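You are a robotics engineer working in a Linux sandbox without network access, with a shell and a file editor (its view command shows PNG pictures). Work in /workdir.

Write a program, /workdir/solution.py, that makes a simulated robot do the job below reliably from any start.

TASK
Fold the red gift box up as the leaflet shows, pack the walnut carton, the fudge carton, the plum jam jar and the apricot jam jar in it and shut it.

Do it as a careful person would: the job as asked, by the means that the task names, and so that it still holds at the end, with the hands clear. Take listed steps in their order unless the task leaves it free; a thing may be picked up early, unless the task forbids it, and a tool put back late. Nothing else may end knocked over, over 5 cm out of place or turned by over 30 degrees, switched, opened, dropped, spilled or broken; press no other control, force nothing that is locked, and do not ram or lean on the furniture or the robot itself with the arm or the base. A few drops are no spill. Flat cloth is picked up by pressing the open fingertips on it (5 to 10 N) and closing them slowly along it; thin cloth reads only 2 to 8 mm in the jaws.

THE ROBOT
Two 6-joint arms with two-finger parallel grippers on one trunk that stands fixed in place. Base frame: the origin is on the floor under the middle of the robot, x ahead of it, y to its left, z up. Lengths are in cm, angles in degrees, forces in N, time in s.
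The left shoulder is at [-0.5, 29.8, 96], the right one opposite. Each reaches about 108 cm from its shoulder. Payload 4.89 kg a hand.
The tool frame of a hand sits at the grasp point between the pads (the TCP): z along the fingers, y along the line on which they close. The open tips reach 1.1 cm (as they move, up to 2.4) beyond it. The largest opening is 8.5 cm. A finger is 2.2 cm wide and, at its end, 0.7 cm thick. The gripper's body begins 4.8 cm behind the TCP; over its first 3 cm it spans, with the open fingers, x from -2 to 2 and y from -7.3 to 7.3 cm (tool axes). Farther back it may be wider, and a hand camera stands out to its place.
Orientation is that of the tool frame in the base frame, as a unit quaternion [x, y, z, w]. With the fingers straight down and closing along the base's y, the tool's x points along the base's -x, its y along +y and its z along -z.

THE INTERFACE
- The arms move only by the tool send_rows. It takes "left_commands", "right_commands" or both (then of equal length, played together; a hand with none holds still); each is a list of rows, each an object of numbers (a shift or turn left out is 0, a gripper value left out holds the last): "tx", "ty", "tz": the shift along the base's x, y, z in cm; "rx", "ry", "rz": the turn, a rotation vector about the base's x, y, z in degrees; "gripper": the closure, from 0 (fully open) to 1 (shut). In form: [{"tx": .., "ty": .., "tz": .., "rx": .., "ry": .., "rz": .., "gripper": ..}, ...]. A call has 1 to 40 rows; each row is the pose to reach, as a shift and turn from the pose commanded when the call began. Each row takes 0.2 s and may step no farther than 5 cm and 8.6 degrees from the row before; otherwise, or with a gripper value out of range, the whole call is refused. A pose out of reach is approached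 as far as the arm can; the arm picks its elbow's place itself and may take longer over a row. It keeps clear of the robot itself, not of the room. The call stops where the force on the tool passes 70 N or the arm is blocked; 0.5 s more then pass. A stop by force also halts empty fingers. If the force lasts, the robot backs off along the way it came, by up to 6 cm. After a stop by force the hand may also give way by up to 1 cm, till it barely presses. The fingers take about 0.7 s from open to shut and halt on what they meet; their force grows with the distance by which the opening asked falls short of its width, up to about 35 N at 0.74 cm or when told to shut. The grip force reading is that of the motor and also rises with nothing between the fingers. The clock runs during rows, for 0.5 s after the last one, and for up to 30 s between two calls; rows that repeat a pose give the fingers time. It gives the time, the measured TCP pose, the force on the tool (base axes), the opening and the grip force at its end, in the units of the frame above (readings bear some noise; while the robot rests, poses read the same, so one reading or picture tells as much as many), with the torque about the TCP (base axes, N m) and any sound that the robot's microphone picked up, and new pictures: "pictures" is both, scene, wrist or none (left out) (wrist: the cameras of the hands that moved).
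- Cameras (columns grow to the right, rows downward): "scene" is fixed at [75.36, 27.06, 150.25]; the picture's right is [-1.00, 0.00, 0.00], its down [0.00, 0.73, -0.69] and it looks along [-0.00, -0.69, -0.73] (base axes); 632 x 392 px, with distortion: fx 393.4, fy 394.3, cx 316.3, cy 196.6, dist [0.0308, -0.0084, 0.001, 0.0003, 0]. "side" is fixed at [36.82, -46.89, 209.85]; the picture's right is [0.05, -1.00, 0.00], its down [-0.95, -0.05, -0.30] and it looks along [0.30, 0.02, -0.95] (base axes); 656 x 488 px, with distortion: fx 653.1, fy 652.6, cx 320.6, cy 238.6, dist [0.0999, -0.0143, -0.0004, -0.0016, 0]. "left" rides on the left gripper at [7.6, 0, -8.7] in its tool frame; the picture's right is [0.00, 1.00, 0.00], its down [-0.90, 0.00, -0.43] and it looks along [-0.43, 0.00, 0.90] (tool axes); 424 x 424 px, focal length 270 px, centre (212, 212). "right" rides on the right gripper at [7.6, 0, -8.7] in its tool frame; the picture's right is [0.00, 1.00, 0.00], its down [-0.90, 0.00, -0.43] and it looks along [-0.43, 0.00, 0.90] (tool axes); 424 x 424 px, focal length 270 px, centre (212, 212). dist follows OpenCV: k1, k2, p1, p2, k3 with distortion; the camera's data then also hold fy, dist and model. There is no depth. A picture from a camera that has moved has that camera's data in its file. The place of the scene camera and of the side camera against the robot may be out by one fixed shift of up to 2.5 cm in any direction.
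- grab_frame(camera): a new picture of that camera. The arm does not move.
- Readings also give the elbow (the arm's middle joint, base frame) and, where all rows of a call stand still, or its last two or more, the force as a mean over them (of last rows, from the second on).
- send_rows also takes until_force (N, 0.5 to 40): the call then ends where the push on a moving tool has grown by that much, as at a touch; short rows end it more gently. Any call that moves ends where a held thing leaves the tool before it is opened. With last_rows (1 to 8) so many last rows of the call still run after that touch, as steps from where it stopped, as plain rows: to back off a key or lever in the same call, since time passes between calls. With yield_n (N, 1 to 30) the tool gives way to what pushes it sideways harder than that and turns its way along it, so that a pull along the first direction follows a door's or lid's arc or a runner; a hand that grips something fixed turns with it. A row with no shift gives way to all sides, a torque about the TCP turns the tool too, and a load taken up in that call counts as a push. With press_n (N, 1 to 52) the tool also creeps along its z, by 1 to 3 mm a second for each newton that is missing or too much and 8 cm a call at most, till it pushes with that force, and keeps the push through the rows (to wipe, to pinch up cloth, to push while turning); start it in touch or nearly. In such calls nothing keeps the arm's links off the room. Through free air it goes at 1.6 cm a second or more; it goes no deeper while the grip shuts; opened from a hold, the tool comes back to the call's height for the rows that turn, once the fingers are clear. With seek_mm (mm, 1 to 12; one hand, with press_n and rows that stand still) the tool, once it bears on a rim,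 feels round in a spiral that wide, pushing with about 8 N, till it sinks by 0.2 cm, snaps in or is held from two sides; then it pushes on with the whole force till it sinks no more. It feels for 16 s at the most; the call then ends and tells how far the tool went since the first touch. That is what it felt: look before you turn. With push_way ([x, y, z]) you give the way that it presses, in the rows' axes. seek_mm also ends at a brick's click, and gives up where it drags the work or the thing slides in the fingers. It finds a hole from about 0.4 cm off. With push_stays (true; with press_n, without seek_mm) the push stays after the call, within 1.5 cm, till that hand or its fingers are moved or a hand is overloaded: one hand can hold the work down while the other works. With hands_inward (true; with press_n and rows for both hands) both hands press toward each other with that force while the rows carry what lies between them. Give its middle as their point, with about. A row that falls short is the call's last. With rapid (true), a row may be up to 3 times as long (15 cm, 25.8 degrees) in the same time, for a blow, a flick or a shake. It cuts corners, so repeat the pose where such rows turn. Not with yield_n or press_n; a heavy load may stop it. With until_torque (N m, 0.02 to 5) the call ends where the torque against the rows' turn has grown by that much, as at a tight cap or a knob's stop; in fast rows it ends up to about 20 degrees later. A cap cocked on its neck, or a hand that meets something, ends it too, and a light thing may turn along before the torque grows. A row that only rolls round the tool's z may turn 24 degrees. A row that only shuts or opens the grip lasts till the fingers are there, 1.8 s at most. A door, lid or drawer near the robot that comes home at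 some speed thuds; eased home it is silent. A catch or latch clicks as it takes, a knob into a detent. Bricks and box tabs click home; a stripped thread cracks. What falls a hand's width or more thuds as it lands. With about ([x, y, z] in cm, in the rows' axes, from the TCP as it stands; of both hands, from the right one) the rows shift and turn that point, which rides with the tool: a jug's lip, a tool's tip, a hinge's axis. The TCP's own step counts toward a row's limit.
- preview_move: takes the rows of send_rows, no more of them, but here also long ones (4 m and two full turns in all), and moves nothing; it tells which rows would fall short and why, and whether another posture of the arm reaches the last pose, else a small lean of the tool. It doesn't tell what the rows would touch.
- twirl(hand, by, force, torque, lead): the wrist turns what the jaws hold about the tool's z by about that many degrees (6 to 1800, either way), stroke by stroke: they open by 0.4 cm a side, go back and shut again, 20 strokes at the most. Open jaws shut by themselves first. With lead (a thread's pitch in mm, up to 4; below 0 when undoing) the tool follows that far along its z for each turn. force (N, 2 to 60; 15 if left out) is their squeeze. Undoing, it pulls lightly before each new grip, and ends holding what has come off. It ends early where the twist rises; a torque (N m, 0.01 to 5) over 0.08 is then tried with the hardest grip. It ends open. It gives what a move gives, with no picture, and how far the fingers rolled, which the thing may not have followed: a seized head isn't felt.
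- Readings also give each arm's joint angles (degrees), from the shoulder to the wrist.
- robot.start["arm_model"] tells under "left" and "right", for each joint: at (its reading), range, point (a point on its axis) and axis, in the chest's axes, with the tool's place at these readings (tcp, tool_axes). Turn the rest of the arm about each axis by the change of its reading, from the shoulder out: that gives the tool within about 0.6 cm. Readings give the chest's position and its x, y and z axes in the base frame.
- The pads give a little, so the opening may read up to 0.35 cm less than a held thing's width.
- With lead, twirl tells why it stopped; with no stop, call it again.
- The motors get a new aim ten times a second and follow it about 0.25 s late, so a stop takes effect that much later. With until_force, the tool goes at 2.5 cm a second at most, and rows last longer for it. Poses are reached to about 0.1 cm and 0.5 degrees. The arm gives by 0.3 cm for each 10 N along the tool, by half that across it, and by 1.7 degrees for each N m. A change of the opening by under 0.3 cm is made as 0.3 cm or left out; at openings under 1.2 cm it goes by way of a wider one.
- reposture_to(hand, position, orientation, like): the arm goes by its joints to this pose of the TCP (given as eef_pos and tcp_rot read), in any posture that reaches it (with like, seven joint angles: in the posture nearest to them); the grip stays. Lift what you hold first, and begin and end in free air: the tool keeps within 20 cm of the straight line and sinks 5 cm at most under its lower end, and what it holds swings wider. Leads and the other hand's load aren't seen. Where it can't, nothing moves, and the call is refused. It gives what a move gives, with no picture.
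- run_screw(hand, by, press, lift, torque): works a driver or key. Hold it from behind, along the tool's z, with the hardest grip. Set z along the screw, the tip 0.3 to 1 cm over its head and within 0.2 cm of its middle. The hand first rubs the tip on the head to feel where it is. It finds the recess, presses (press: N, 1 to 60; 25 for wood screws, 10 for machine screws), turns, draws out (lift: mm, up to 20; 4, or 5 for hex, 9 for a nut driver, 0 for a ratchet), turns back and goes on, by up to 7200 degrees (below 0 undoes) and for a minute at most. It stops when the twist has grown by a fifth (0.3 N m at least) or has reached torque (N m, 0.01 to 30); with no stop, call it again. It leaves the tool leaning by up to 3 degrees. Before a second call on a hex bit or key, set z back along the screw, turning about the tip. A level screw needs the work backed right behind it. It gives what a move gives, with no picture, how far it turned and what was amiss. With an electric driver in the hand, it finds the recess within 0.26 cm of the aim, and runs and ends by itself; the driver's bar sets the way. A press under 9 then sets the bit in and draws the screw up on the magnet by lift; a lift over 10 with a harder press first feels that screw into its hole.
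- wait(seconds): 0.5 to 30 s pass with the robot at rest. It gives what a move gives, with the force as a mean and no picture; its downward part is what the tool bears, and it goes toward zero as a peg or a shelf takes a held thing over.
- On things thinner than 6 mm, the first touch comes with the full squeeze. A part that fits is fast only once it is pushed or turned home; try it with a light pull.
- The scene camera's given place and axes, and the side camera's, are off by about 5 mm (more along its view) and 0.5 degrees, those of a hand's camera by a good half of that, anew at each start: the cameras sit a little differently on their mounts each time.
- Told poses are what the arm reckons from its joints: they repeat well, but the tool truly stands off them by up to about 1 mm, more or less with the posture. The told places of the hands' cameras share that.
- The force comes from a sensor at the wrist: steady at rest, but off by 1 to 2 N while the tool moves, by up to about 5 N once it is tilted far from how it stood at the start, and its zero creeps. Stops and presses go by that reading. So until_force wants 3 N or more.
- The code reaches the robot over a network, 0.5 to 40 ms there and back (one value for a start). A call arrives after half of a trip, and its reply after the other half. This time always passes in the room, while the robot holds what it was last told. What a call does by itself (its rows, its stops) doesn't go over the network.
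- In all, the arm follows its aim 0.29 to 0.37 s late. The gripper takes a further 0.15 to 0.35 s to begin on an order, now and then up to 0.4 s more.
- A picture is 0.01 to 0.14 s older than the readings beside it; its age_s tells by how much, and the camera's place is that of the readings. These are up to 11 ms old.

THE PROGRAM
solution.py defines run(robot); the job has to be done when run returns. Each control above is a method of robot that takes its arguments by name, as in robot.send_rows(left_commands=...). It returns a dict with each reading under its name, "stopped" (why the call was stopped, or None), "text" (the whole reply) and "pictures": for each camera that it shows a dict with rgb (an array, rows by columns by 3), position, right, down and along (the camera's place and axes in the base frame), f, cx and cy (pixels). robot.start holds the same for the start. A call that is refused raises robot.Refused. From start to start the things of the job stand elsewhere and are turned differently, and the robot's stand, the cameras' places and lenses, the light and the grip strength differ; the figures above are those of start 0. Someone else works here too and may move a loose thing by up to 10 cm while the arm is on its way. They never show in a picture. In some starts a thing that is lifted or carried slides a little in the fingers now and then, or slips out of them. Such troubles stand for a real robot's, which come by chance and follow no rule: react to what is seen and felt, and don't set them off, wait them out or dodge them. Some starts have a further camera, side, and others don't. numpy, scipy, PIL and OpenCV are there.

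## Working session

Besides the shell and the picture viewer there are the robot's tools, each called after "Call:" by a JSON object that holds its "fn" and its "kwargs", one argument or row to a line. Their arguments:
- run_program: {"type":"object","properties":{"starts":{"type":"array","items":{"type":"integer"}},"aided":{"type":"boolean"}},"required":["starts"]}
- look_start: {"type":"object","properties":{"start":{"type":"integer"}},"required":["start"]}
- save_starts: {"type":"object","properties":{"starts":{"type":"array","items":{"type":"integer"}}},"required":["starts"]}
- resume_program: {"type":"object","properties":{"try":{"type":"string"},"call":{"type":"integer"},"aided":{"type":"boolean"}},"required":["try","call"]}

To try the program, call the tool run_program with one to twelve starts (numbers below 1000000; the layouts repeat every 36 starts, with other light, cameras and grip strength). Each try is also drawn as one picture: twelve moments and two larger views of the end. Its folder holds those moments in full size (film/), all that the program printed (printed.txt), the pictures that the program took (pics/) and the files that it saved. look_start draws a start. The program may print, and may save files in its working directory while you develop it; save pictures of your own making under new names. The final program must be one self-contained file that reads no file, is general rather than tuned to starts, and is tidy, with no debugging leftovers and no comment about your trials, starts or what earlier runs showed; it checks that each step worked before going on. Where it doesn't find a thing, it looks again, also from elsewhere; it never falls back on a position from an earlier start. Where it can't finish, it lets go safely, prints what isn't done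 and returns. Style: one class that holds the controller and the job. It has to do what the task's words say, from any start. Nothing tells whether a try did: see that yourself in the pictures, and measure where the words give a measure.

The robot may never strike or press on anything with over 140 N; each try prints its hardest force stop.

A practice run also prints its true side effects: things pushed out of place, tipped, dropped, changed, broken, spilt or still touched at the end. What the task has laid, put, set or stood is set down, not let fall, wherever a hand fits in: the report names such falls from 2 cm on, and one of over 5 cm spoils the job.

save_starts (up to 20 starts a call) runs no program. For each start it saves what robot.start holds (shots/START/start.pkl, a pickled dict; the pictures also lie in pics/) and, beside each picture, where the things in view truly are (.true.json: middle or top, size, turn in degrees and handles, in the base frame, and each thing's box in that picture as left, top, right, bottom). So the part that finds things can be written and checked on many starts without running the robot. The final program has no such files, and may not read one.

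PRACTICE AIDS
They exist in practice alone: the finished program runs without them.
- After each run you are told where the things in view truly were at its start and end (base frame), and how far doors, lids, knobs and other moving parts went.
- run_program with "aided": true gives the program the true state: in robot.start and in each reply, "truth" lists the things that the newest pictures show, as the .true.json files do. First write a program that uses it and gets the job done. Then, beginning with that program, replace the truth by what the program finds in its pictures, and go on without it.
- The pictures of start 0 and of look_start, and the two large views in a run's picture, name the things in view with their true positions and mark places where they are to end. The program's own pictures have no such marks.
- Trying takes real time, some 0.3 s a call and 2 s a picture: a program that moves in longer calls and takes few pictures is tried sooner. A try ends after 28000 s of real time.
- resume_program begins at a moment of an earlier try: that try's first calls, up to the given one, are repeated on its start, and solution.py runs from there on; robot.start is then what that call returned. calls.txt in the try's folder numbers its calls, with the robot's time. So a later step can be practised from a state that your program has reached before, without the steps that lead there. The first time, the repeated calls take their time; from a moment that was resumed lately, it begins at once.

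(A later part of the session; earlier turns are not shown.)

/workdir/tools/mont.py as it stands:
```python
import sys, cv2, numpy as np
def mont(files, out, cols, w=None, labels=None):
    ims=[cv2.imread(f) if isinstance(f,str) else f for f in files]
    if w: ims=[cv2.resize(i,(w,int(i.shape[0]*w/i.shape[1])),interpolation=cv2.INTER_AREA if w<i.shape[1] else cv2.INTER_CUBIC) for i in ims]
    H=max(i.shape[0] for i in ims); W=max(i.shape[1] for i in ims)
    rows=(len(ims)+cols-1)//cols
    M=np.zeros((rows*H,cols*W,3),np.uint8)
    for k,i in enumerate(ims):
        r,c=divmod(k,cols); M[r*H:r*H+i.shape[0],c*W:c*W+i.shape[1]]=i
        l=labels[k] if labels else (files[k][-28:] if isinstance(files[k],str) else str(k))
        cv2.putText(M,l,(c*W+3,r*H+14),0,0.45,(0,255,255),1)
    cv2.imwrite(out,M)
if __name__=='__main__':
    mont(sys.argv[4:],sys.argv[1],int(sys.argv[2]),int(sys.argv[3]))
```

View /workdir/view/a.png

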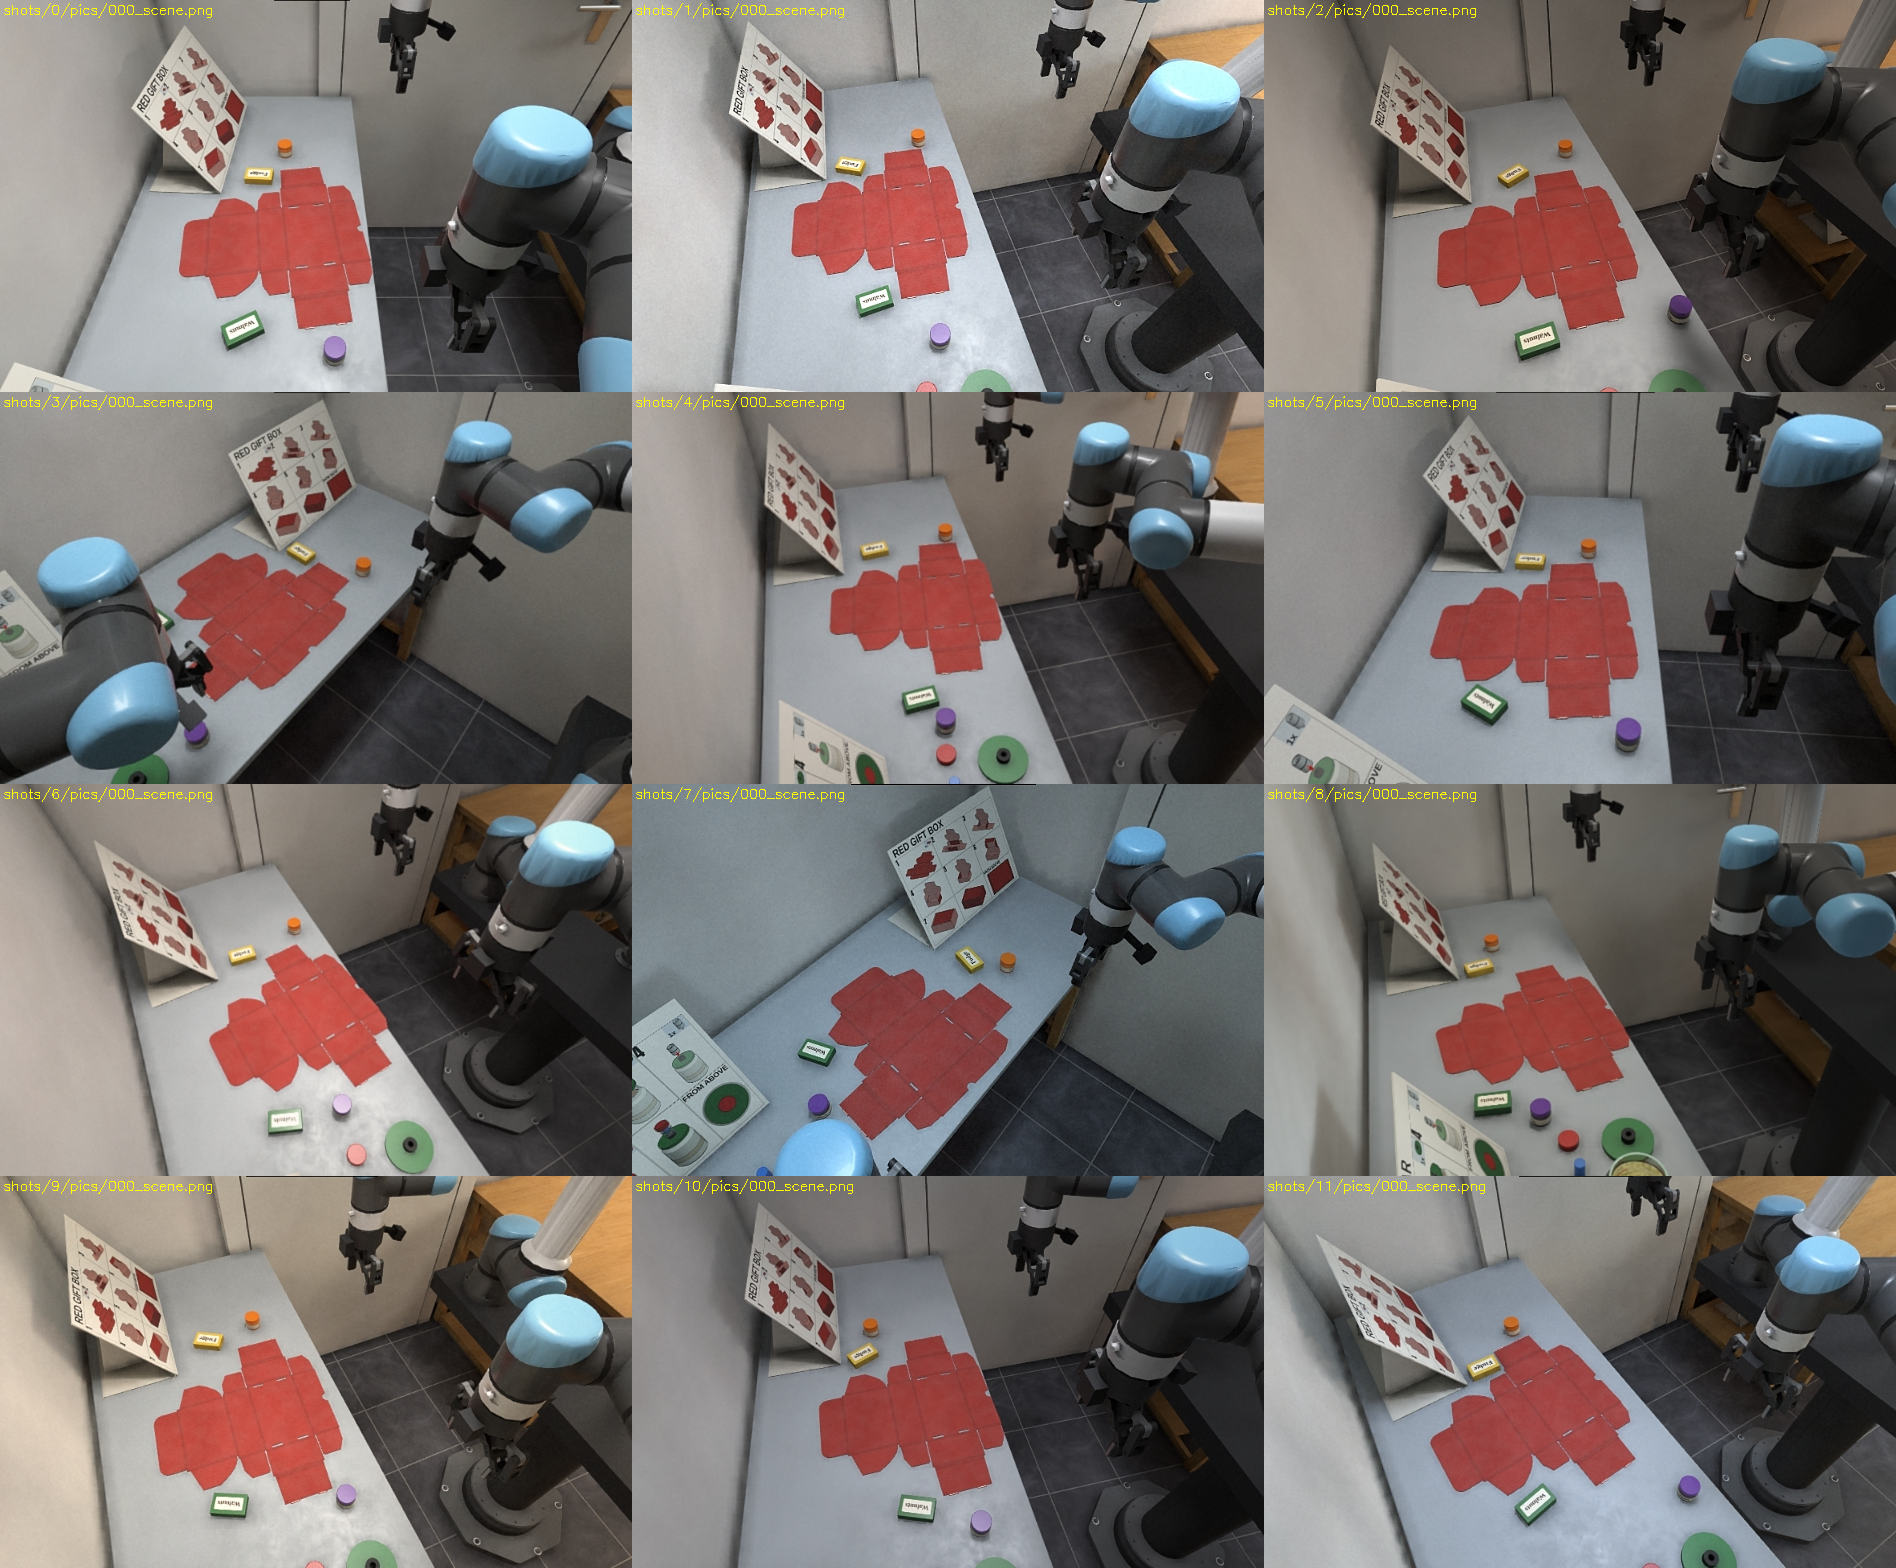

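View /workdir/view/b.png

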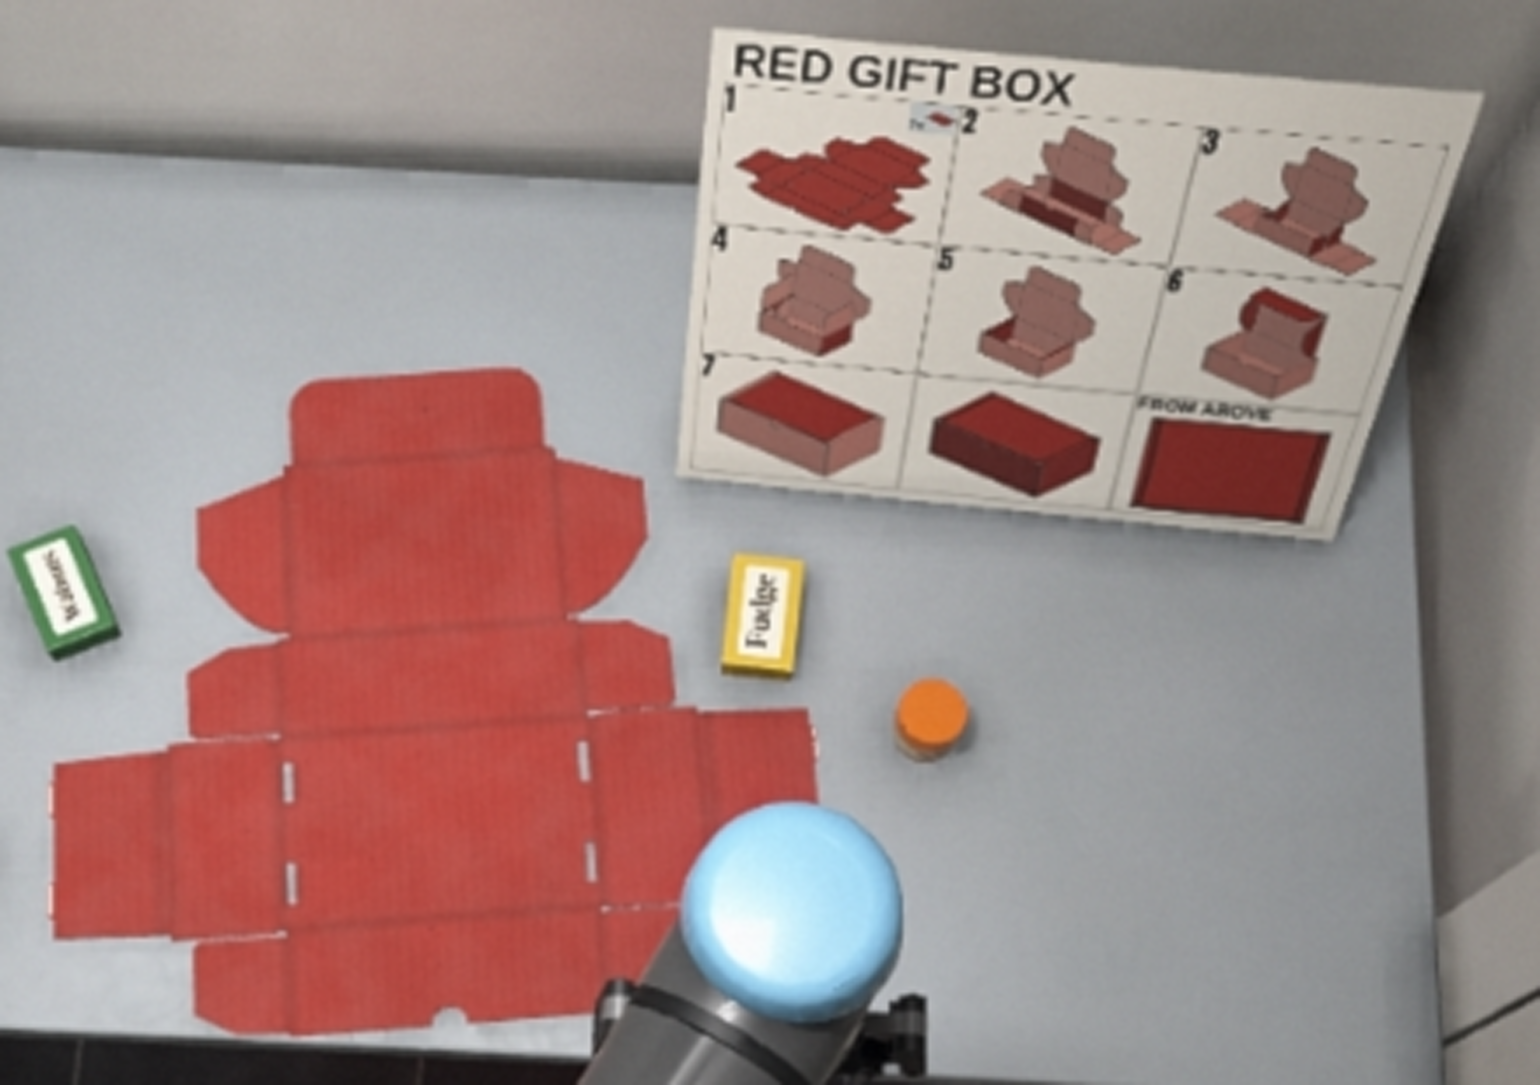

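```bash
cd /workdir; cat > tools/geo.py <<'E'
import pickle, json, glob, numpy as np, collections
acc=collections.defaultdict(list)
for s in range(36):
    T={}
    for f in glob.glob(f'shots/{s}/pics/*.true.json'):
        for t in json.load(open(f))['things']: T[t['name']]=t
    b=T['red gift box']; c=np.array(b['centre']); a=np.radians(b['yaw']+90)
    R=np.array([[np.cos(a),-np.sin(a),0],[np.sin(a),np.cos(a),0],[0,0,1]])
    for n,t in T.items():
        if n.startswith('red gift box ') and 'pivot' in t:
            h=R.T@(np.array(t['handles'][0])-c) if 'handles' in t else np.zeros(3)
            acc[n].append(np.r_[R.T@(np.array(t['centre'])-c),R.T@(np.array(t['pivot'])-c),R.T@np.array(t['axis']),h,t['shut_open']])
    print(s,b['centre'],b['yaw']+90,[ (n[:6],np.round(R.T@(np.array(T[n]['centre'])-c),1)[:2].tolist()) for n in ['walnut carton','fudge carton','plum jam jar','apricot jam jar'] if n in T], len(glob.glob(f'shots/{s}/pics/*.png')))
np.set_printoptions(suppress=True,linewidth=200,precision=2)
for n,v in acc.items(): print(n,len(v),np.mean(v,0))
E
python3 tools/geo.py; python3 tools/mont.py view/a.png 4 480 $(for i in 0 1 2 3 4 5 6 7 8 9 10 11 13 17 19 27; do echo shots/$i/pics/000_side.png; done)
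```

```text
0 [74.7, -34.1, 74.1] 7.0 [('walnut', [16.3, 22.8]), ('fudge ', [11.7, -21.0]), ('plum j', [-1.0, 29.7]), ('aprico', [3.8, -30.6])] 4
1 [78.1, -35.3, 74.1] -3.0 [('walnut', [11.6, 23.4]), ('fudge ', [15.3, -19.0]), ('plum j', [-1.3, 34.3]), ('aprico', [-5.4, -26.2])] 4
2 [78.1, -29.1, 74.1] -5.0 [('walnut', [12.0, 24.7]), ('fudge ', [11.1, -23.8]), ('plum j', [-15.9, 25.6]), ('aprico', [-5.2, -31.4])] 4
3 [80.0, -30.9, 74.1] -1.0 [('walnut', [21.6, 19.5]), ('fudge ', [11.4, -22.0]), ('plum j', [-9.6, 30.5]), ('aprico', [-6.1, -28.5])] 4
4 [73.2, -34.9, 74.1] -6.0 [('walnut', [9.7, 30.7]), ('fudge ', [18.6, -22.0]), ('plum j', [4.9, 37.3]), ('aprico', [-2.8, -26.2])] 4
5 [78.5, -32.7, 74.1] 6.0 [('walnut', [17.4, 20.7]), ('fudge ', [11.0, -23.7]), ('plum j', [-7.9, 28.7]), ('aprico', [-4.6, -27.6])] 4
6 [73.1, -28.2, 74.1] 6.0 [('walnut', [23.7, 21.4]), ('fudge ', [11.1, -27.8]), ('plum j', [11.4, 25.8]), ('aprico', [-8.1, -28.9])] 4
7 [76.2, -26.4, 74.1] -4.0 [('walnut', [19.4, 19.3]), ('fudge ', [12.4, -27.0]), ('plum j', [7.5, 26.8]), ('aprico', [3.6, -32.8])] 4
8 [73.9, -27.1, 74.1] 4.0 [('walnut', [23.3, 20.5]), ('fudge ', [14.5, -28.8]), ('plum j', [15.0, 27.3]), ('aprico', [8.1, -38.8])] 4
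9 [77.2, -29.9, 74.1] -3.0 [('walnut', [17.3, 19.8]), ('fudge ', [12.5, -28.1]), ('plum j', [-7.1, 27.1]), ('aprico', [-1.2, -30.7])] 4
10 [73.5, -31.0, 74.1] 2.0 [('walnut', [11.9, 25.0]), ('fudge ', [17.7, -20.5]), ('plum j', [0.0, 31.7]), ('aprico', [14.0, -29.9])] 4
11 [78.7, -35.4, 74.1] 4.0 [('walnut', [18.3, 19.6]), ('fudge ', [10.5, -19.4]), ('plum j', [-9.2, 35.6]), ('aprico', [-2.7, -27.6])] 4
12 [77.8, -29.9, 74.1] 3.0 [('walnut', [15.7, 19.9]), ('fudge ', [11.3, -26.4]), ('plum j', [-8.9, 28.6]), ('aprico', [-11.5, -28.5])] 4
13 [77.2, -33.4, 74.1] 9.0 [('walnut', [14.2, 22.1]), ('fudge ', [11.6, -20.0]), ('plum j', [12.2, 32.6]), ('aprico', [-15.5, -25.8])] 4
14 [76.6, -29.0, 74.1] -11.0 [('walnut', [13.5, 27.3]), ('fudge ', [12.8, -22.3]), ('plum j', [-14.4, 25.2]), ('aprico', [3.0, -30.2])] 4
15 [73.0, -33.5, 74.1] 9.0 [('walnut', [25.4, 22.8]), ('fudge ', [8.5, -26.3]), ('plum j', [21.0, 30.8]), ('aprico', [-10.5, -20.6])] 4
16 [76.3, -33.9, 74.1] 2.0 [('walnut', [18.0, 24.7]), ('fudge ', [12.9, -21.4]), ('plum j', [-4.5, 33.8]), ('aprico', [7.9, -28.3])] 4
17 [74.4, -32.1, 74.1] 10.0 [('walnut', [27.4, 20.0]), ('fudge ', [10.3, -28.5]), ('plum j', [14.3, 28.9]), ('aprico', [-12.7, -17.3])] 4
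18 [72.4, -31.4, 74.1] 12.0 [('walnut', [18.2, 24.5]), ('fudge ', [13.3, -19.4]), ('plum j', [0.6, 32.4]), ('aprico', [2.4, -30.4])] 4
19 [72.6, -30.6, 74.1] -18.0 [('walnut', [25.0, 21.3]), ('fudge ', [25.8, -17.9]), ('plum j', [-12.1, 28.9]), ('aprico', [17.0, -25.8])] 4
20 [78.1, -25.3, 74.1] -6.0 [('walnut', [17.1, 21.2]), ('fudge ', [12.0, -33.0]), ('plum j', [-14.3, 14.1]), ('aprico', [-8.3, -29.5])] 4
21 [73.3, -30.6, 74.1] 11.0 [('walnut', [18.3, 20.8]), ('fudge ', [14.1, -24.9]), ('plum j', [15.1, 29.8]), ('aprico', [-9.6, -23.9])] 4
22 [79.2, -33.7, 74.1] -3.0 [('walnut', [18.1, 23.2]), ('fudge ', [12.2, -19.4]), ('plum j', [-10.3, 34.2]), ('aprico', [-9.5, -26.2])] 4
23 [74.9, -33.4, 74.1] 1.0 [('walnut', [15.5, 25.7]), ('fudge ', [14.8, -21.3]), ('plum j', [-1.4, 31.6]), ('aprico', [7.2, -31.3])] 4
24 [74.3, -27.7, 74.1] 8.0 [('walnut', [26.6, 16.6]), ('fudge ', [5.8, -31.8]), ('plum j', [9.6, 27.6]), ('aprico', [-10.3, -28.4])] 4
25 [78.5, -27.5, 74.1] -5.0 [('walnut', [12.9, 20.3]), ('fudge ', [12.7, -28.6]), ('plum j', [9.0, 30.2]), ('aprico', [-0.2, -38.0])] 4
26 [75.4, -27.5, 74.1] -6.0 [('walnut', [8.6, 26.7]), ('fudge ', [13.0, -29.1]), ('plum j', [-8.7, 22.2]), ('aprico', [-1.6, -36.8])] 4
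27 [73.6, -31.2, 74.1] 20.0 [('walnut', [24.7, 15.8]), ('fudge ', [4.5, -31.2]), ('plum j', [13.0, 27.2]), ('aprico', [-8.6, -33.3])] 4
28 [73.5, -28.6, 74.1] -9.0 [('walnut', [17.7, 25.7]), ('fudge ', [13.3, -21.2]), ('plum j', [-10.6, 22.4]), ('aprico', [8.1, -35.0])] 4
29 [74.9, -29.9, 74.1] -5.0 [('walnut', [10.4, 25.3]), ('fudge ', [16.3, -19.3]), ('plum j', [-9.9, 22.8]), ('aprico', [1.7, -29.1])] 4
30 [75.3, -29.3, 74.1] 5.0 [('walnut', [14.1, 25.4]), ('fudge ', [11.1, -27.5]), ('plum j', [-7.2, 29.7]), ('aprico', [-11.8, -30.3])] 4
31 [78.8, -30.1, 74.1] 4.0 [('walnut', [22.0, 19.4]), ('fudge ', [1.6, -29.4]), ('plum j', [-9.1, 30.2]), ('aprico', [-14.5, -30.1])] 4
32 [77.8, -34.7, 74.1] -8.0 [('walnut', [5.3, 29.4]), ('fudge ', [15.9, -18.0]), ('plum j', [-11.3, 34.9]), ('aprico', [-8.1, -23.5])] 4
33 [74.1, -33.9, 74.1] 7.0 [('walnut', [27.2, 21.3]), ('fudge ', [12.8, -25.3]), ('plum j', [13.0, 34.7]), ('aprico', [-6.2, -26.5])] 4
34 [74.3, -34.9, 74.1] 4.0 [('walnut', [18.7, 19.4]), ('fudge ', [13.8, -21.0]), ('plum j', [-3.8, 34.2]), ('aprico', [5.4, -27.3])] 4
35 [76.5, -30.5, 74.1] -1.0 [('walnut', [16.1, 20.4]), ('fudge ', [15.7, -25.9]), ('plum j', [-11.1, 18.3]), ('aprico', [-9.0, -25.0])] 4
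red gift box right front ear 36 [ -9.34 -12.23   0.    -9.54  -9.48   0.    -1.     0.     0.    -8.94 -14.42   0.    90.     0.  ]
red gift box left inner wall 32 [ 0.01 20.37  0.    0.01 17.12  0.    1.   -0.    0.    0.02 22.84  0.   90.    0.  ]
red gift box left wall top 28 [ 0.01 16.8   0.    0.   16.43  0.    1.   -0.    0.    0.    0.    0.   90.    0.  ]
red gift box left front ear 33 [-9.31 12.26  0.   -9.52  9.51  0.    1.   -0.    0.   -8.92 14.45  0.   90.    0.  ]
red gift box front wall 31 [-9.42  0.02  0.   -6.15  0.01  0.    0.    1.    0.    0.    0.    0.   90.    0.  ]
red gift box right wall top 24 [ -0.03 -16.78   0.    -0.03 -16.42   0.    -1.     0.     0.     0.     0.     0.    90.     0.  ]
red gift box right outer wall 24 [ -0.02 -13.15   0.    -0.01  -9.81   0.    -1.     0.     0.     0.     0.     0.    90.     0.  ]
red gift box right inner wall 25 [ -0.03 -20.37   0.    -0.02 -17.12   0.    -1.     0.     0.    -0.03 -22.85   0.    90.     0.  ]
red gift box left outer wall 20 [ 0.   13.15  0.   -0.    9.82  0.    1.    0.    0.    0.    0.    0.   90.    0.  ]
red gift box right back ear 5 [  9.33 -12.23   0.     9.53  -9.47   0.    -1.    -0.     0.     8.94 -14.44   0.    90.     0.  ]
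```

View /workdir/view/a.png

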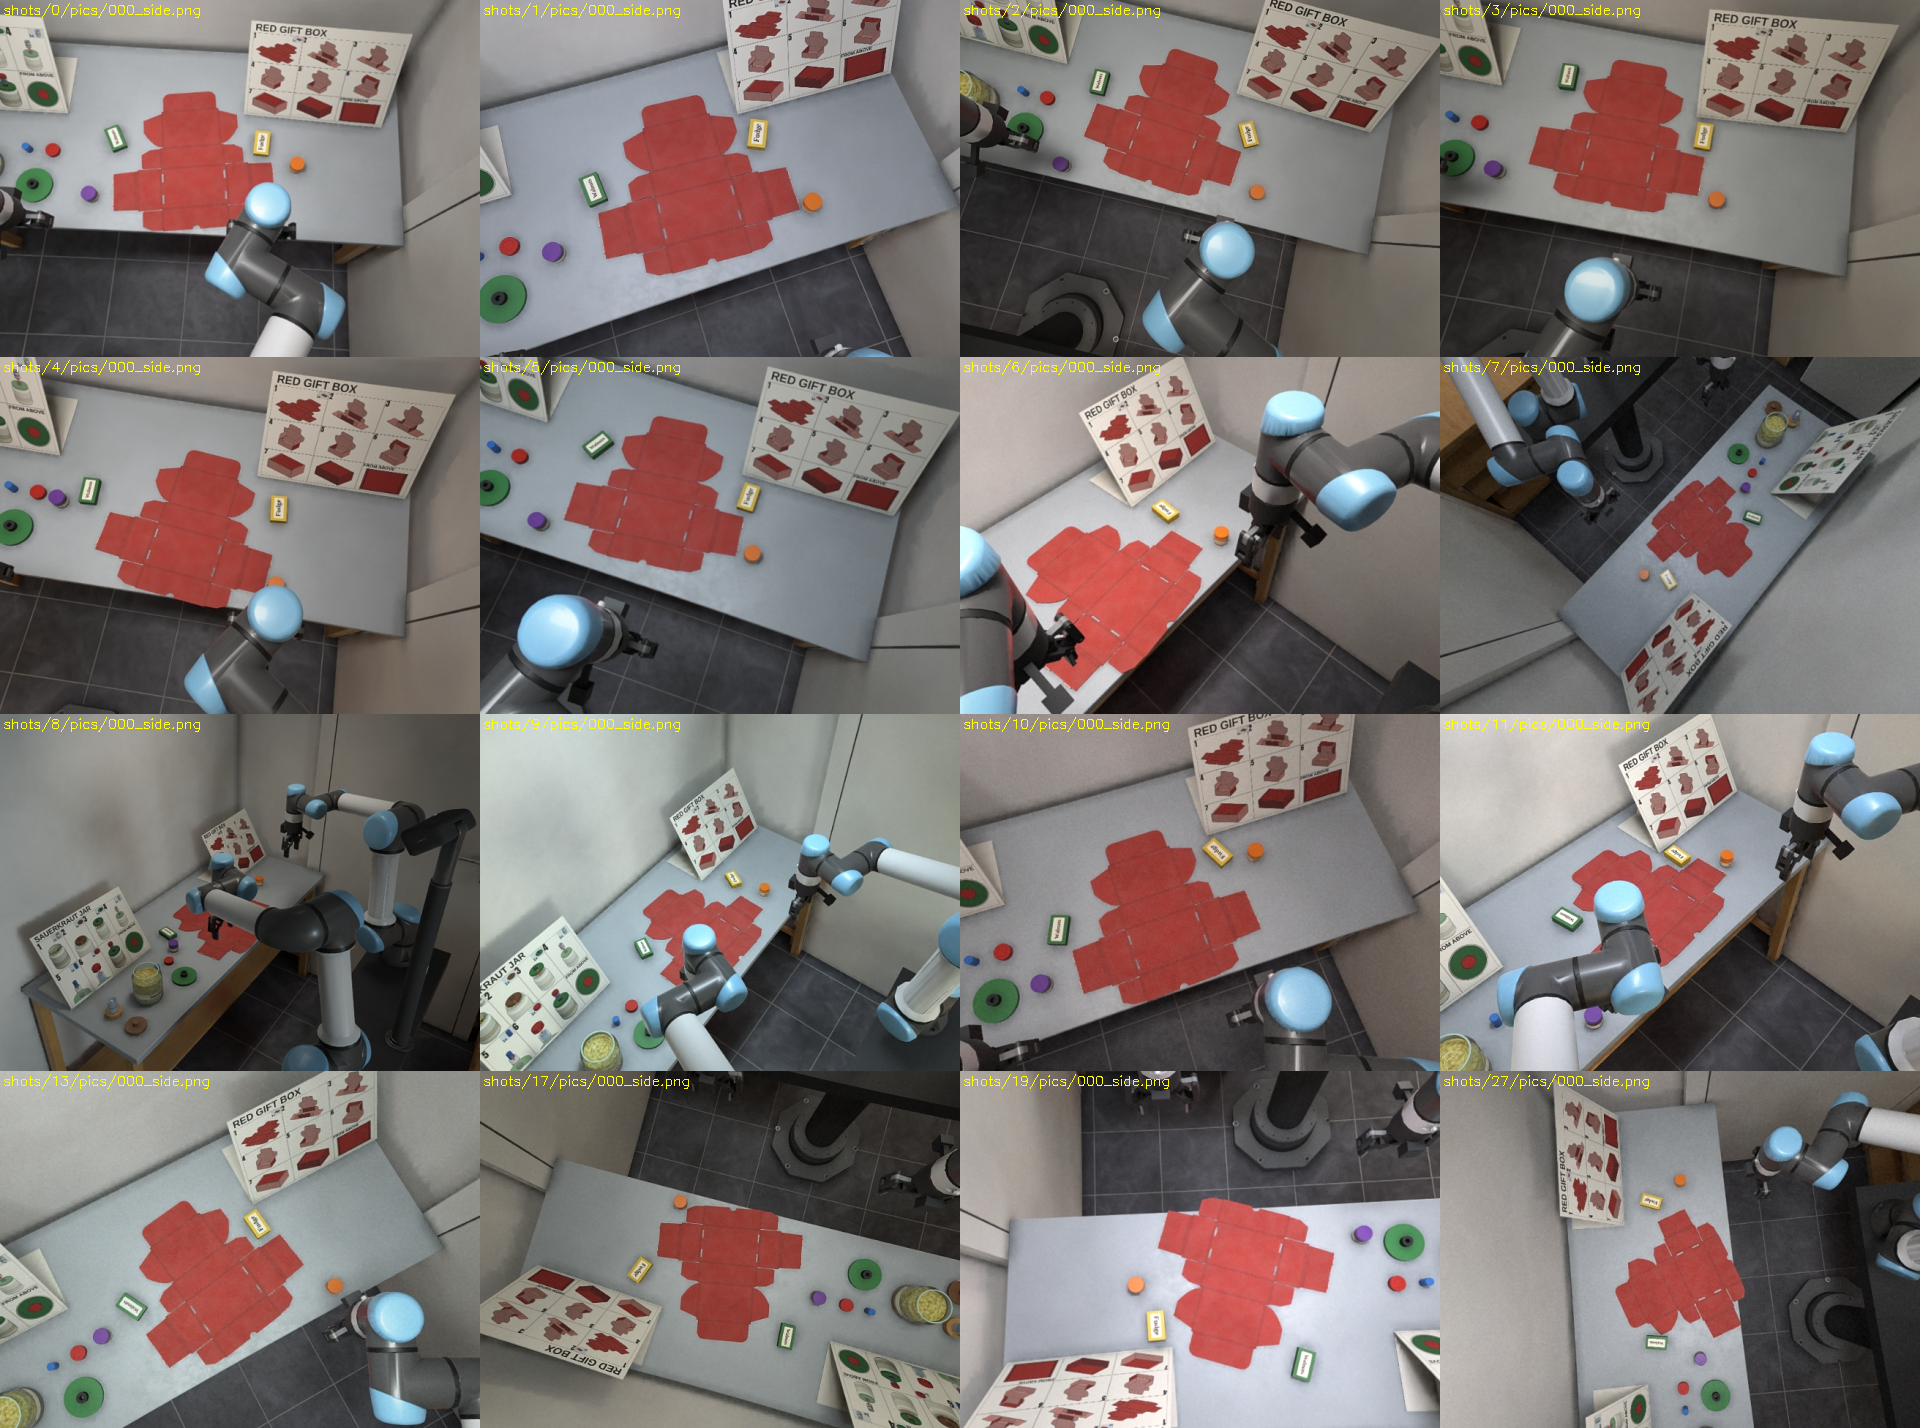

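```bash
cd /workdir; mkdir -p dev; cat > dev/lib.py <<'E'
import math, time, json, pickle
import numpy as np
import cv2
from scipy.spatial.transform import Rotation as Rot
np.set_printoptions(suppress=True, precision=2, linewidth=200)
DOWN = np.diag([-1.0, 1.0, -1.0])
def rx(a): return Rot.from_euler('x', a, degrees=True).as_matrix()
def ry(a): return Rot.from_euler('y', a, degrees=True).as_matrix()
def rz(a): return Rot.from_euler('z', a, degrees=True).as_matrix()
def V(*a): return np.array(a, float)
def unit(v): v=np.array(v,float); return v/np.linalg.norm(v)
def frame(z, y):
    z=unit(z); y=np.array(y,float); y=unit(y-z*(y@z)); return np.column_stack([np.cross(y,z),y,z])

class Dev:
    def __init__(s, robot):
        s.r = robot; s.last = robot.start; s.p = {}; s.R = {}; s.g = {}; s.n=0; s.T={}
        for h in ('left', 'right'):
            s.sync(h); s.g[h] = None
        s.note(robot.start)
    def note(s, o):
        for t in o.get('truth', []) or []:
            if isinstance(t, dict): s.T[t['name']] = t
    def sync(s, h):
        s.p[h] = np.array(s.last[h + '_eef_pos'], float)
        s.R[h] = Rot.from_quat(s.last[h + '_tcp_rot']).as_matrix()
    def pos(s,h): return np.array(s.last[h + '_eef_pos'], float)
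    def rot(s,h): return Rot.from_quat(s.last[h + '_tcp_rot']).as_matrix()
    def F(s,h): return np.array(s.last[h + '_contact_force'], float)
    def expand(s, ways, step, turn):
        """ways: {hand: [(p,R,g),...]} of equal length"""
        out = {h: [] for h in ways}
        cur = {h: (s.p[h], s.R[h]) for h in ways}
        N = len(next(iter(ways.values())))
        for k in range(N):
            n = 1; seg = {}
            for h in ways:
                w = ways[h][k]
                p = cur[h][0] if w[0] is None else np.array(w[0], float)
                R = cur[h][1] if w[1] is None else w[1]
                g = w[2] if len(w) > 2 else None
                rv = Rot.from_matrix(R @ cur[h][1].T).as_rotvec()
                n = max(n, math.ceil(np.linalg.norm(p - cur[h][0]) / step - 1e-6), math.ceil(np.degrees(np.linalg.norm(rv)) / turn - 1e-6))
                seg[h] = (p, R, g, rv)
            for h in ways:
                p, R, g, rv = seg[h]
                for i in range(1, n + 1):
                    out[h].append((cur[h][0] + (p - cur[h][0]) * i / n, Rot.from_rotvec(rv * i / n).as_matrix() @ cur[h][1], g))
                cur[h] = (p, R)
        return out
    def rows(s,h,poses):
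        rows=[]
        for p, R, g in poses:
            d = p - s.p[h]; rv = Rot.from_matrix(R @ s.R[h].T).as_rotvec(degrees=True)
            row = dict(tx=float(d[0]), ty=float(d[1]), tz=float(d[2]), rx=float(rv[0]), ry=float(rv[1]), rz=float(rv[2]))
            if g is not None: row['gripper'] = float(g)
            rows.append(row)
        return rows
    def go(s, ways, step=4.0, turn=8.0, pictures=None, quiet=False, **kw):
        ex = s.expand(ways, step, turn)
        N = len(next(iter(ex.values())))
        for a in range(0, N, 36):
            args = dict(kw)
            for h in ex: args[h + '_commands'] = s.rows(h, ex[h][a:a+36])
            if pictures and a + 36 >= N: args['pictures'] = pictures
            o = s.r.send_rows(**args); s.last = o; s.n+=1; s.note(o)
            for h in ex:
                p, R, g = ex[h][min(a + 35, N - 1)]
                s.p[h], s.R[h] = p, R
            if o['stopped'] or any(k in kw for k in ('press_n','yield_n')):
                for h in ex: s.sync(h)
            if not quiet:
                print(f"#{s.n} t={o['time']:.1f}", *[f"{h[0]}: p={s.pos(h)} err={s.pos(h)-s.p[h]} F={s.F(h)} gap={o[h+'_finger_gap']}" for h in ex], o['stopped'] or '', s.extra(o))
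            if o['stopped']: break
        return o
    def extra(s,o):
        return ' | '.join(l for l in o['text'].split('\n') if not l.startswith(('time','left_','right_','chest')))[:300]
    def mv(s, h, p=None, R=None, g=None, **kw): return s.go({h: [(p, R, g)]}, **kw)
    def path(s, h, pts, **kw): return s.go({h: pts}, **kw)
    def grip(s,h,g,**kw): return s.go({h:[(None,None,g)]},**kw)
    def shot(s, cam):
        o = s.r.grab_frame(camera=cam); s.n+=1; s.note(o); return o
    def angles(s):
        return {n[13:]: t['now'] for n, t in s.T.items() if 'now' in t}
E
cat > dev/e1.py <<'E'
def run(robot):
    d = Dev(robot)
    print([k for k in robot.start]); print(type(robot.start.get('truth')), str(robot.start.get('truth'))[:500])
    print([a for a in dir(robot) if not a.startswith('_')])
    t0=time.time()
    o=d.mv('right',V(78,-32,100),ry(25)@DOWN,pictures='wrist')
    print(o['text']); print(o.keys()); print(time.time()-t0)
    o=d.mv('right',V(90,-31,95),ry(10)@DOWN,pictures='wrist')
    o=d.mv('right',V(88,-64,98),ry(-35)@DOWN,pictures='wrist')
    o=d.mv('right',V(92,-58,94),ry(-35)@DOWN,pictures='wrist')
    o=d.mv('right',V(92,-70,94),ry(-35)@DOWN,pictures='wrist')
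    o=d.path('right',[(V(75,-50,98),DOWN),(V(72,-45,83),DOWN)],pictures='wrist')
    o=d.mv('right',V(72,-20,83),DOWN,pictures='wrist')
    o=d.mv('right',V(72,-20,83),DOWN,1.0,pictures='both')
    print(o['text']); print(list(o['pictures']))
    print(time.time()-t0)
    o=d.shot('side'); print(o['text']); print(o.keys()); print(time.time()-t0)
    for n,t in d.T.items(): print(t)
E
cat > tools/mk.sh <<'E'
#!/bin/bash
cd /workdir; cat dev/lib.py "$@" > solution.py; python3 -m py_compile solution.py
E
chmod +x tools/mk.sh; tools/mk.sh dev/e1.py
```

```text
(no output)
```

Call:
{"fn": "run_program", "kwargs": {
  "starts": [0],
  "aided": true
}}

```text
start 0: the program ran to its end; ended at 19 s after 9 calls; force stops 0; side effects: none; picture: runs/003_start0/film.png
truly, at the start (base frame, cm): red gift box middle [74.7, -34.1, 74.1], turned -83.0 degrees; walnut carton middle [88.1, -9.5, 75.1], turned -63.0 degrees; red gift box inside top [75.1, -34.0, 74.3], turned -83.0 degrees; fudge carton middle [88.9, -53.5, 75.1], turned -94.0 degrees; plum jam jar middle [70.1, -4.7, 76.0], turned -65.0 degrees; apricot jam jar middle [82.2, -64.0, 76.0], turned -72.0 degrees; jar lid middle [72.5, 12.0, 75.3], turned 0.0 degrees; red gift box right front ear middle [67.0, -47.4, 74.1], turned to -0.0 degrees (shut 90.0, open 0.0); red gift box left inner wall middle [72.0, -13.9, 74.1], turned to 0.0 degrees (shut 90.0, open 0.0); red gift box left wall top middle [72.5, -17.4, 74.1], turned to 0.0 degrees (shut 90.0, open 0.0); red gift box left front ear middle [63.8, -23.1, 74.1], turned to -0.0 degrees (shut 90.0, open 0.0); red gift box front wall middle [65.3, -35.3, 74.1], turned to 0.0 degrees (shut 90.0, open 0.0); red gift box right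 wall top middle [76.9, -50.7, 74.1], turned to 0.0 degrees (shut 90.0, open 0.0); red gift box right outer wall middle [76.4, -47.1, 74.1], turned to 0.0 degrees (shut 90.0, open 0.0); red gift box right inner wall middle [77.3, -54.3, 74.1], turned to 0.0 degrees (shut 90.0, open 0.0); red gift box left outer wall middle [73.0, -21.0, 74.1], turned to 0.0 degrees (shut 90.0, open 0.0)
truly, at the end (base frame, cm): red gift box middle [74.7, -34.1, 74.1], turned -83.0 degrees; walnut carton middle [88.1, -9.5, 75.1], turned -63.0 degrees; red gift box inside top [75.1, -34.0, 74.3], turned -83.0 degrees; fudge carton middle [88.9, -53.5, 75.1], turned -94.0 degrees; plum jam jar middle [70.1, -4.7, 76.0], turned -65.0 degrees; apricot jam jar middle [82.2, -64.0, 76.0], turned -72.0 degrees; red gift box left outer wall middle [73.0, -21.0, 74.1], turned to 0.0 degrees (shut 90.0, open 0.0); red gift box left wall top middle [72.5, -17.4, 74.1], turned to 0.0 degrees (shut 90.0, open 0.0); red gift box left inner wall middle [72.0, -13.9, 74.1], turned to 0.0 degrees (shut 90.0, open 0.0); red gift box left front ear middle [63.8, -23.1, 74.1], turned to -0.0 degrees (shut 90.0, open 0.0); red gift box left back ear middle [82.3, -20.7, 74.1], turned to 0.0 degrees (shut 90.0, open 0.0); red gift box front wall middle [65.3, -35.3, 74.1], turned to 0.0 degrees (shut 90.0, open 0.0); red gift box back wall middle [84.1, -32.8, 74.1], turned to -0.0 degrees (shut 90.0, open 0.0); red gift box left lid wing middle [91.9, -20.6, 74.1], turned to 0.0 degrees (shut 90.0, open 0.0); red gift box lid middle [93.3, -31.6, 74.1], turned to -0.0 degrees (shut 90.0, open 0.0); red gift box right outer wall middle [76.4, -47.1, 74.1], turned to 0.0 degrees (shut 90.0, open 0.0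)
truly, parts that move: red gift box right front ear turns from 90 (shut) to 0 (open) degrees: -0 at the start, -0 to -0 on the way, -0 at the end; red gift box left inner wall turns from 90 (shut) to 0 (open) degrees: 0 at the start, 0 to 0 on the way, 0 at the end; red gift box left wall top turns from 90 (shut) to 0 (open) degrees: 0 at the start, 0 to 0 on the way, 0 at the end; red gift box left front ear turns from 90 (shut) to 0 (open) degrees: -0 at the start, -0 to -0 on the way, -0 at the end; red gift box front wall turns from 90 (shut) to 0 (open) degrees: 0 at the start, 0 to 0 on the way, 0 at the end; red gift box right wall top turns from 90 (shut) to 0 (open) degrees: 0 at the start, 0 to 0 on the way, 0 at the end; red gift box right outer wall turns from 90 (shut) to 0 (open) degrees: 0 at the start, 0 to 0 on the way, 0 at the end; red gift box right inner wall turns from 90 (shut) to 0 (open) degrees: 0 at the start, 0 to 0 on the way, 0 at the end
 -35.3, 74.1], 'moves': 'turns', 'axis': [-0.13, 0.99, 0.0], 'pivot': [68.6, -34.9, 74.1], 'now': 0.0, 'shut_open': [90.0, 0.0]}
{'name': 'red gift box right wall top', 'centre': [76.9, -50.7, 74.1], 'moves': 'turns', 'axis': [-0.99, -0.13, 0.0], 'pivot': [76.8, -50.4, 74.1], 'now': 0.0, 'shut_open': [90.0, 0.0]}
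{'name': 'red gift box right outer wall', 'centre': [76.4, -47.1, 74.1], 'moves': 'turns', 'axis': [-0.99, -0.13, 0.0], 'pivot': [76.0, -43.8, 74.1], 'now': 0.0, 'shut_open': [90.0, 0.0]}
{'name': 'red gift box right inner wall', 'centre': [77.3, -54.3, 74.1], 'handles': [[77.7, -56.7, 74.1]], 'moves': 'turns', 'axis': [-0.99, -0.13, 0.0], 'pivot': [76.9, -51.0, 74.1], 'now': 0.0, 'shut_open': [90.0, 0.0]}
{'name': 'red gift box left outer wall', 'centre': [73.0, -21.0, 74.1], 'moves': 'turns', 'axis': [0.99, 0.13, 0.0], 'pivot': [73.4, -24.3, 74.1], 'now': 0.0, 'shut_open': [90.0, 0.0]}
{'name': 'red gift box back wall', 'centre': [84.1, -32.8, 74.1], 'moves': 'turns', 'axis': [0.13, -0.99, 0.0], 'pivot': [80.8, -33.3, 74.1], 'now': -0.0, 'shut_open': [90.0, 0.0]}
{'name': 'red gift box left back ear', 'centre': [82.3, -20.7, 74.1], 'handles': [[81.6, -18.6, 74.1]], 'moves': 'turns', 'axis': [0.99, 0.13, 0.0], 'pivot': [82.9, -23.4, 74.1], 'now': 0.0, 'shut_open': [90.0, 0.0]}
{'name': 'red gift box right back ear', 'centre': [85.5, -45.0, 74.1], 'handles': [[85.4, -47.2, 74.1]], 'moves': 'turns', 'axis': [-0.99, -0.13, 0.0], 'pivot': [85.4, -42.2, 74.1], 'now': 0.0, 'shut_open': [90.0, 0.0]}
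{'name': 'red gift box lid', 'centre': [93.3, -31.6, 74.1], 'moves': 'turns', 'axis': [0.13, -0.99, 0.0], 'pivot': [87.3, -32.4, 74.1], 'now': -0.0, 'shut_open': [90.0, 0.0]}
{'name': 'red gift box left lid wing', 'centre': [91.9, -20.6, 74.1], 'handles': [[92.8, -18.0, 74.1]], 'moves': 'turns', 'axis': [0.99, 0.13, 0.0], 'pivot': [92.0, -23.0, 74.1], 'now': 0.0, 'shut_open': [90.0, 0.0]}
{'name': 'red gift box tuck flap', 'centre': [102.1, -30.5, 74.1], 'handles': [[104.2, -30.2, 74.1]], 'moves': 'turns', 'axis': [0.13, -0.99, 0.0], 'pivot': [99.2, -30.8, 74.1], 'now': -0.0, 'shut_open': [90.0, 0.0]}
{'name': 'red gift box right lid wing', 'centre': [94.8, -42.7, 74.1], 'handles': [[96.4, -44.9, 74.1]], 'moves': 'turns', 'axis': [-0.99, -0.13, 0.0], 'pivot': [94.2, -40.3, 74.1], 'now': 0.0, 'shut_open': [90.0, 0.0]}
{'name': 'gift box leaflet', 'centre': [107.0, -69.1, 87.3], 'size': [42.0, 19.3, 26.5], 'yaw': -93.0, 'tilt': 0, 'foot_top_z': [74.0, 100.5]}
```

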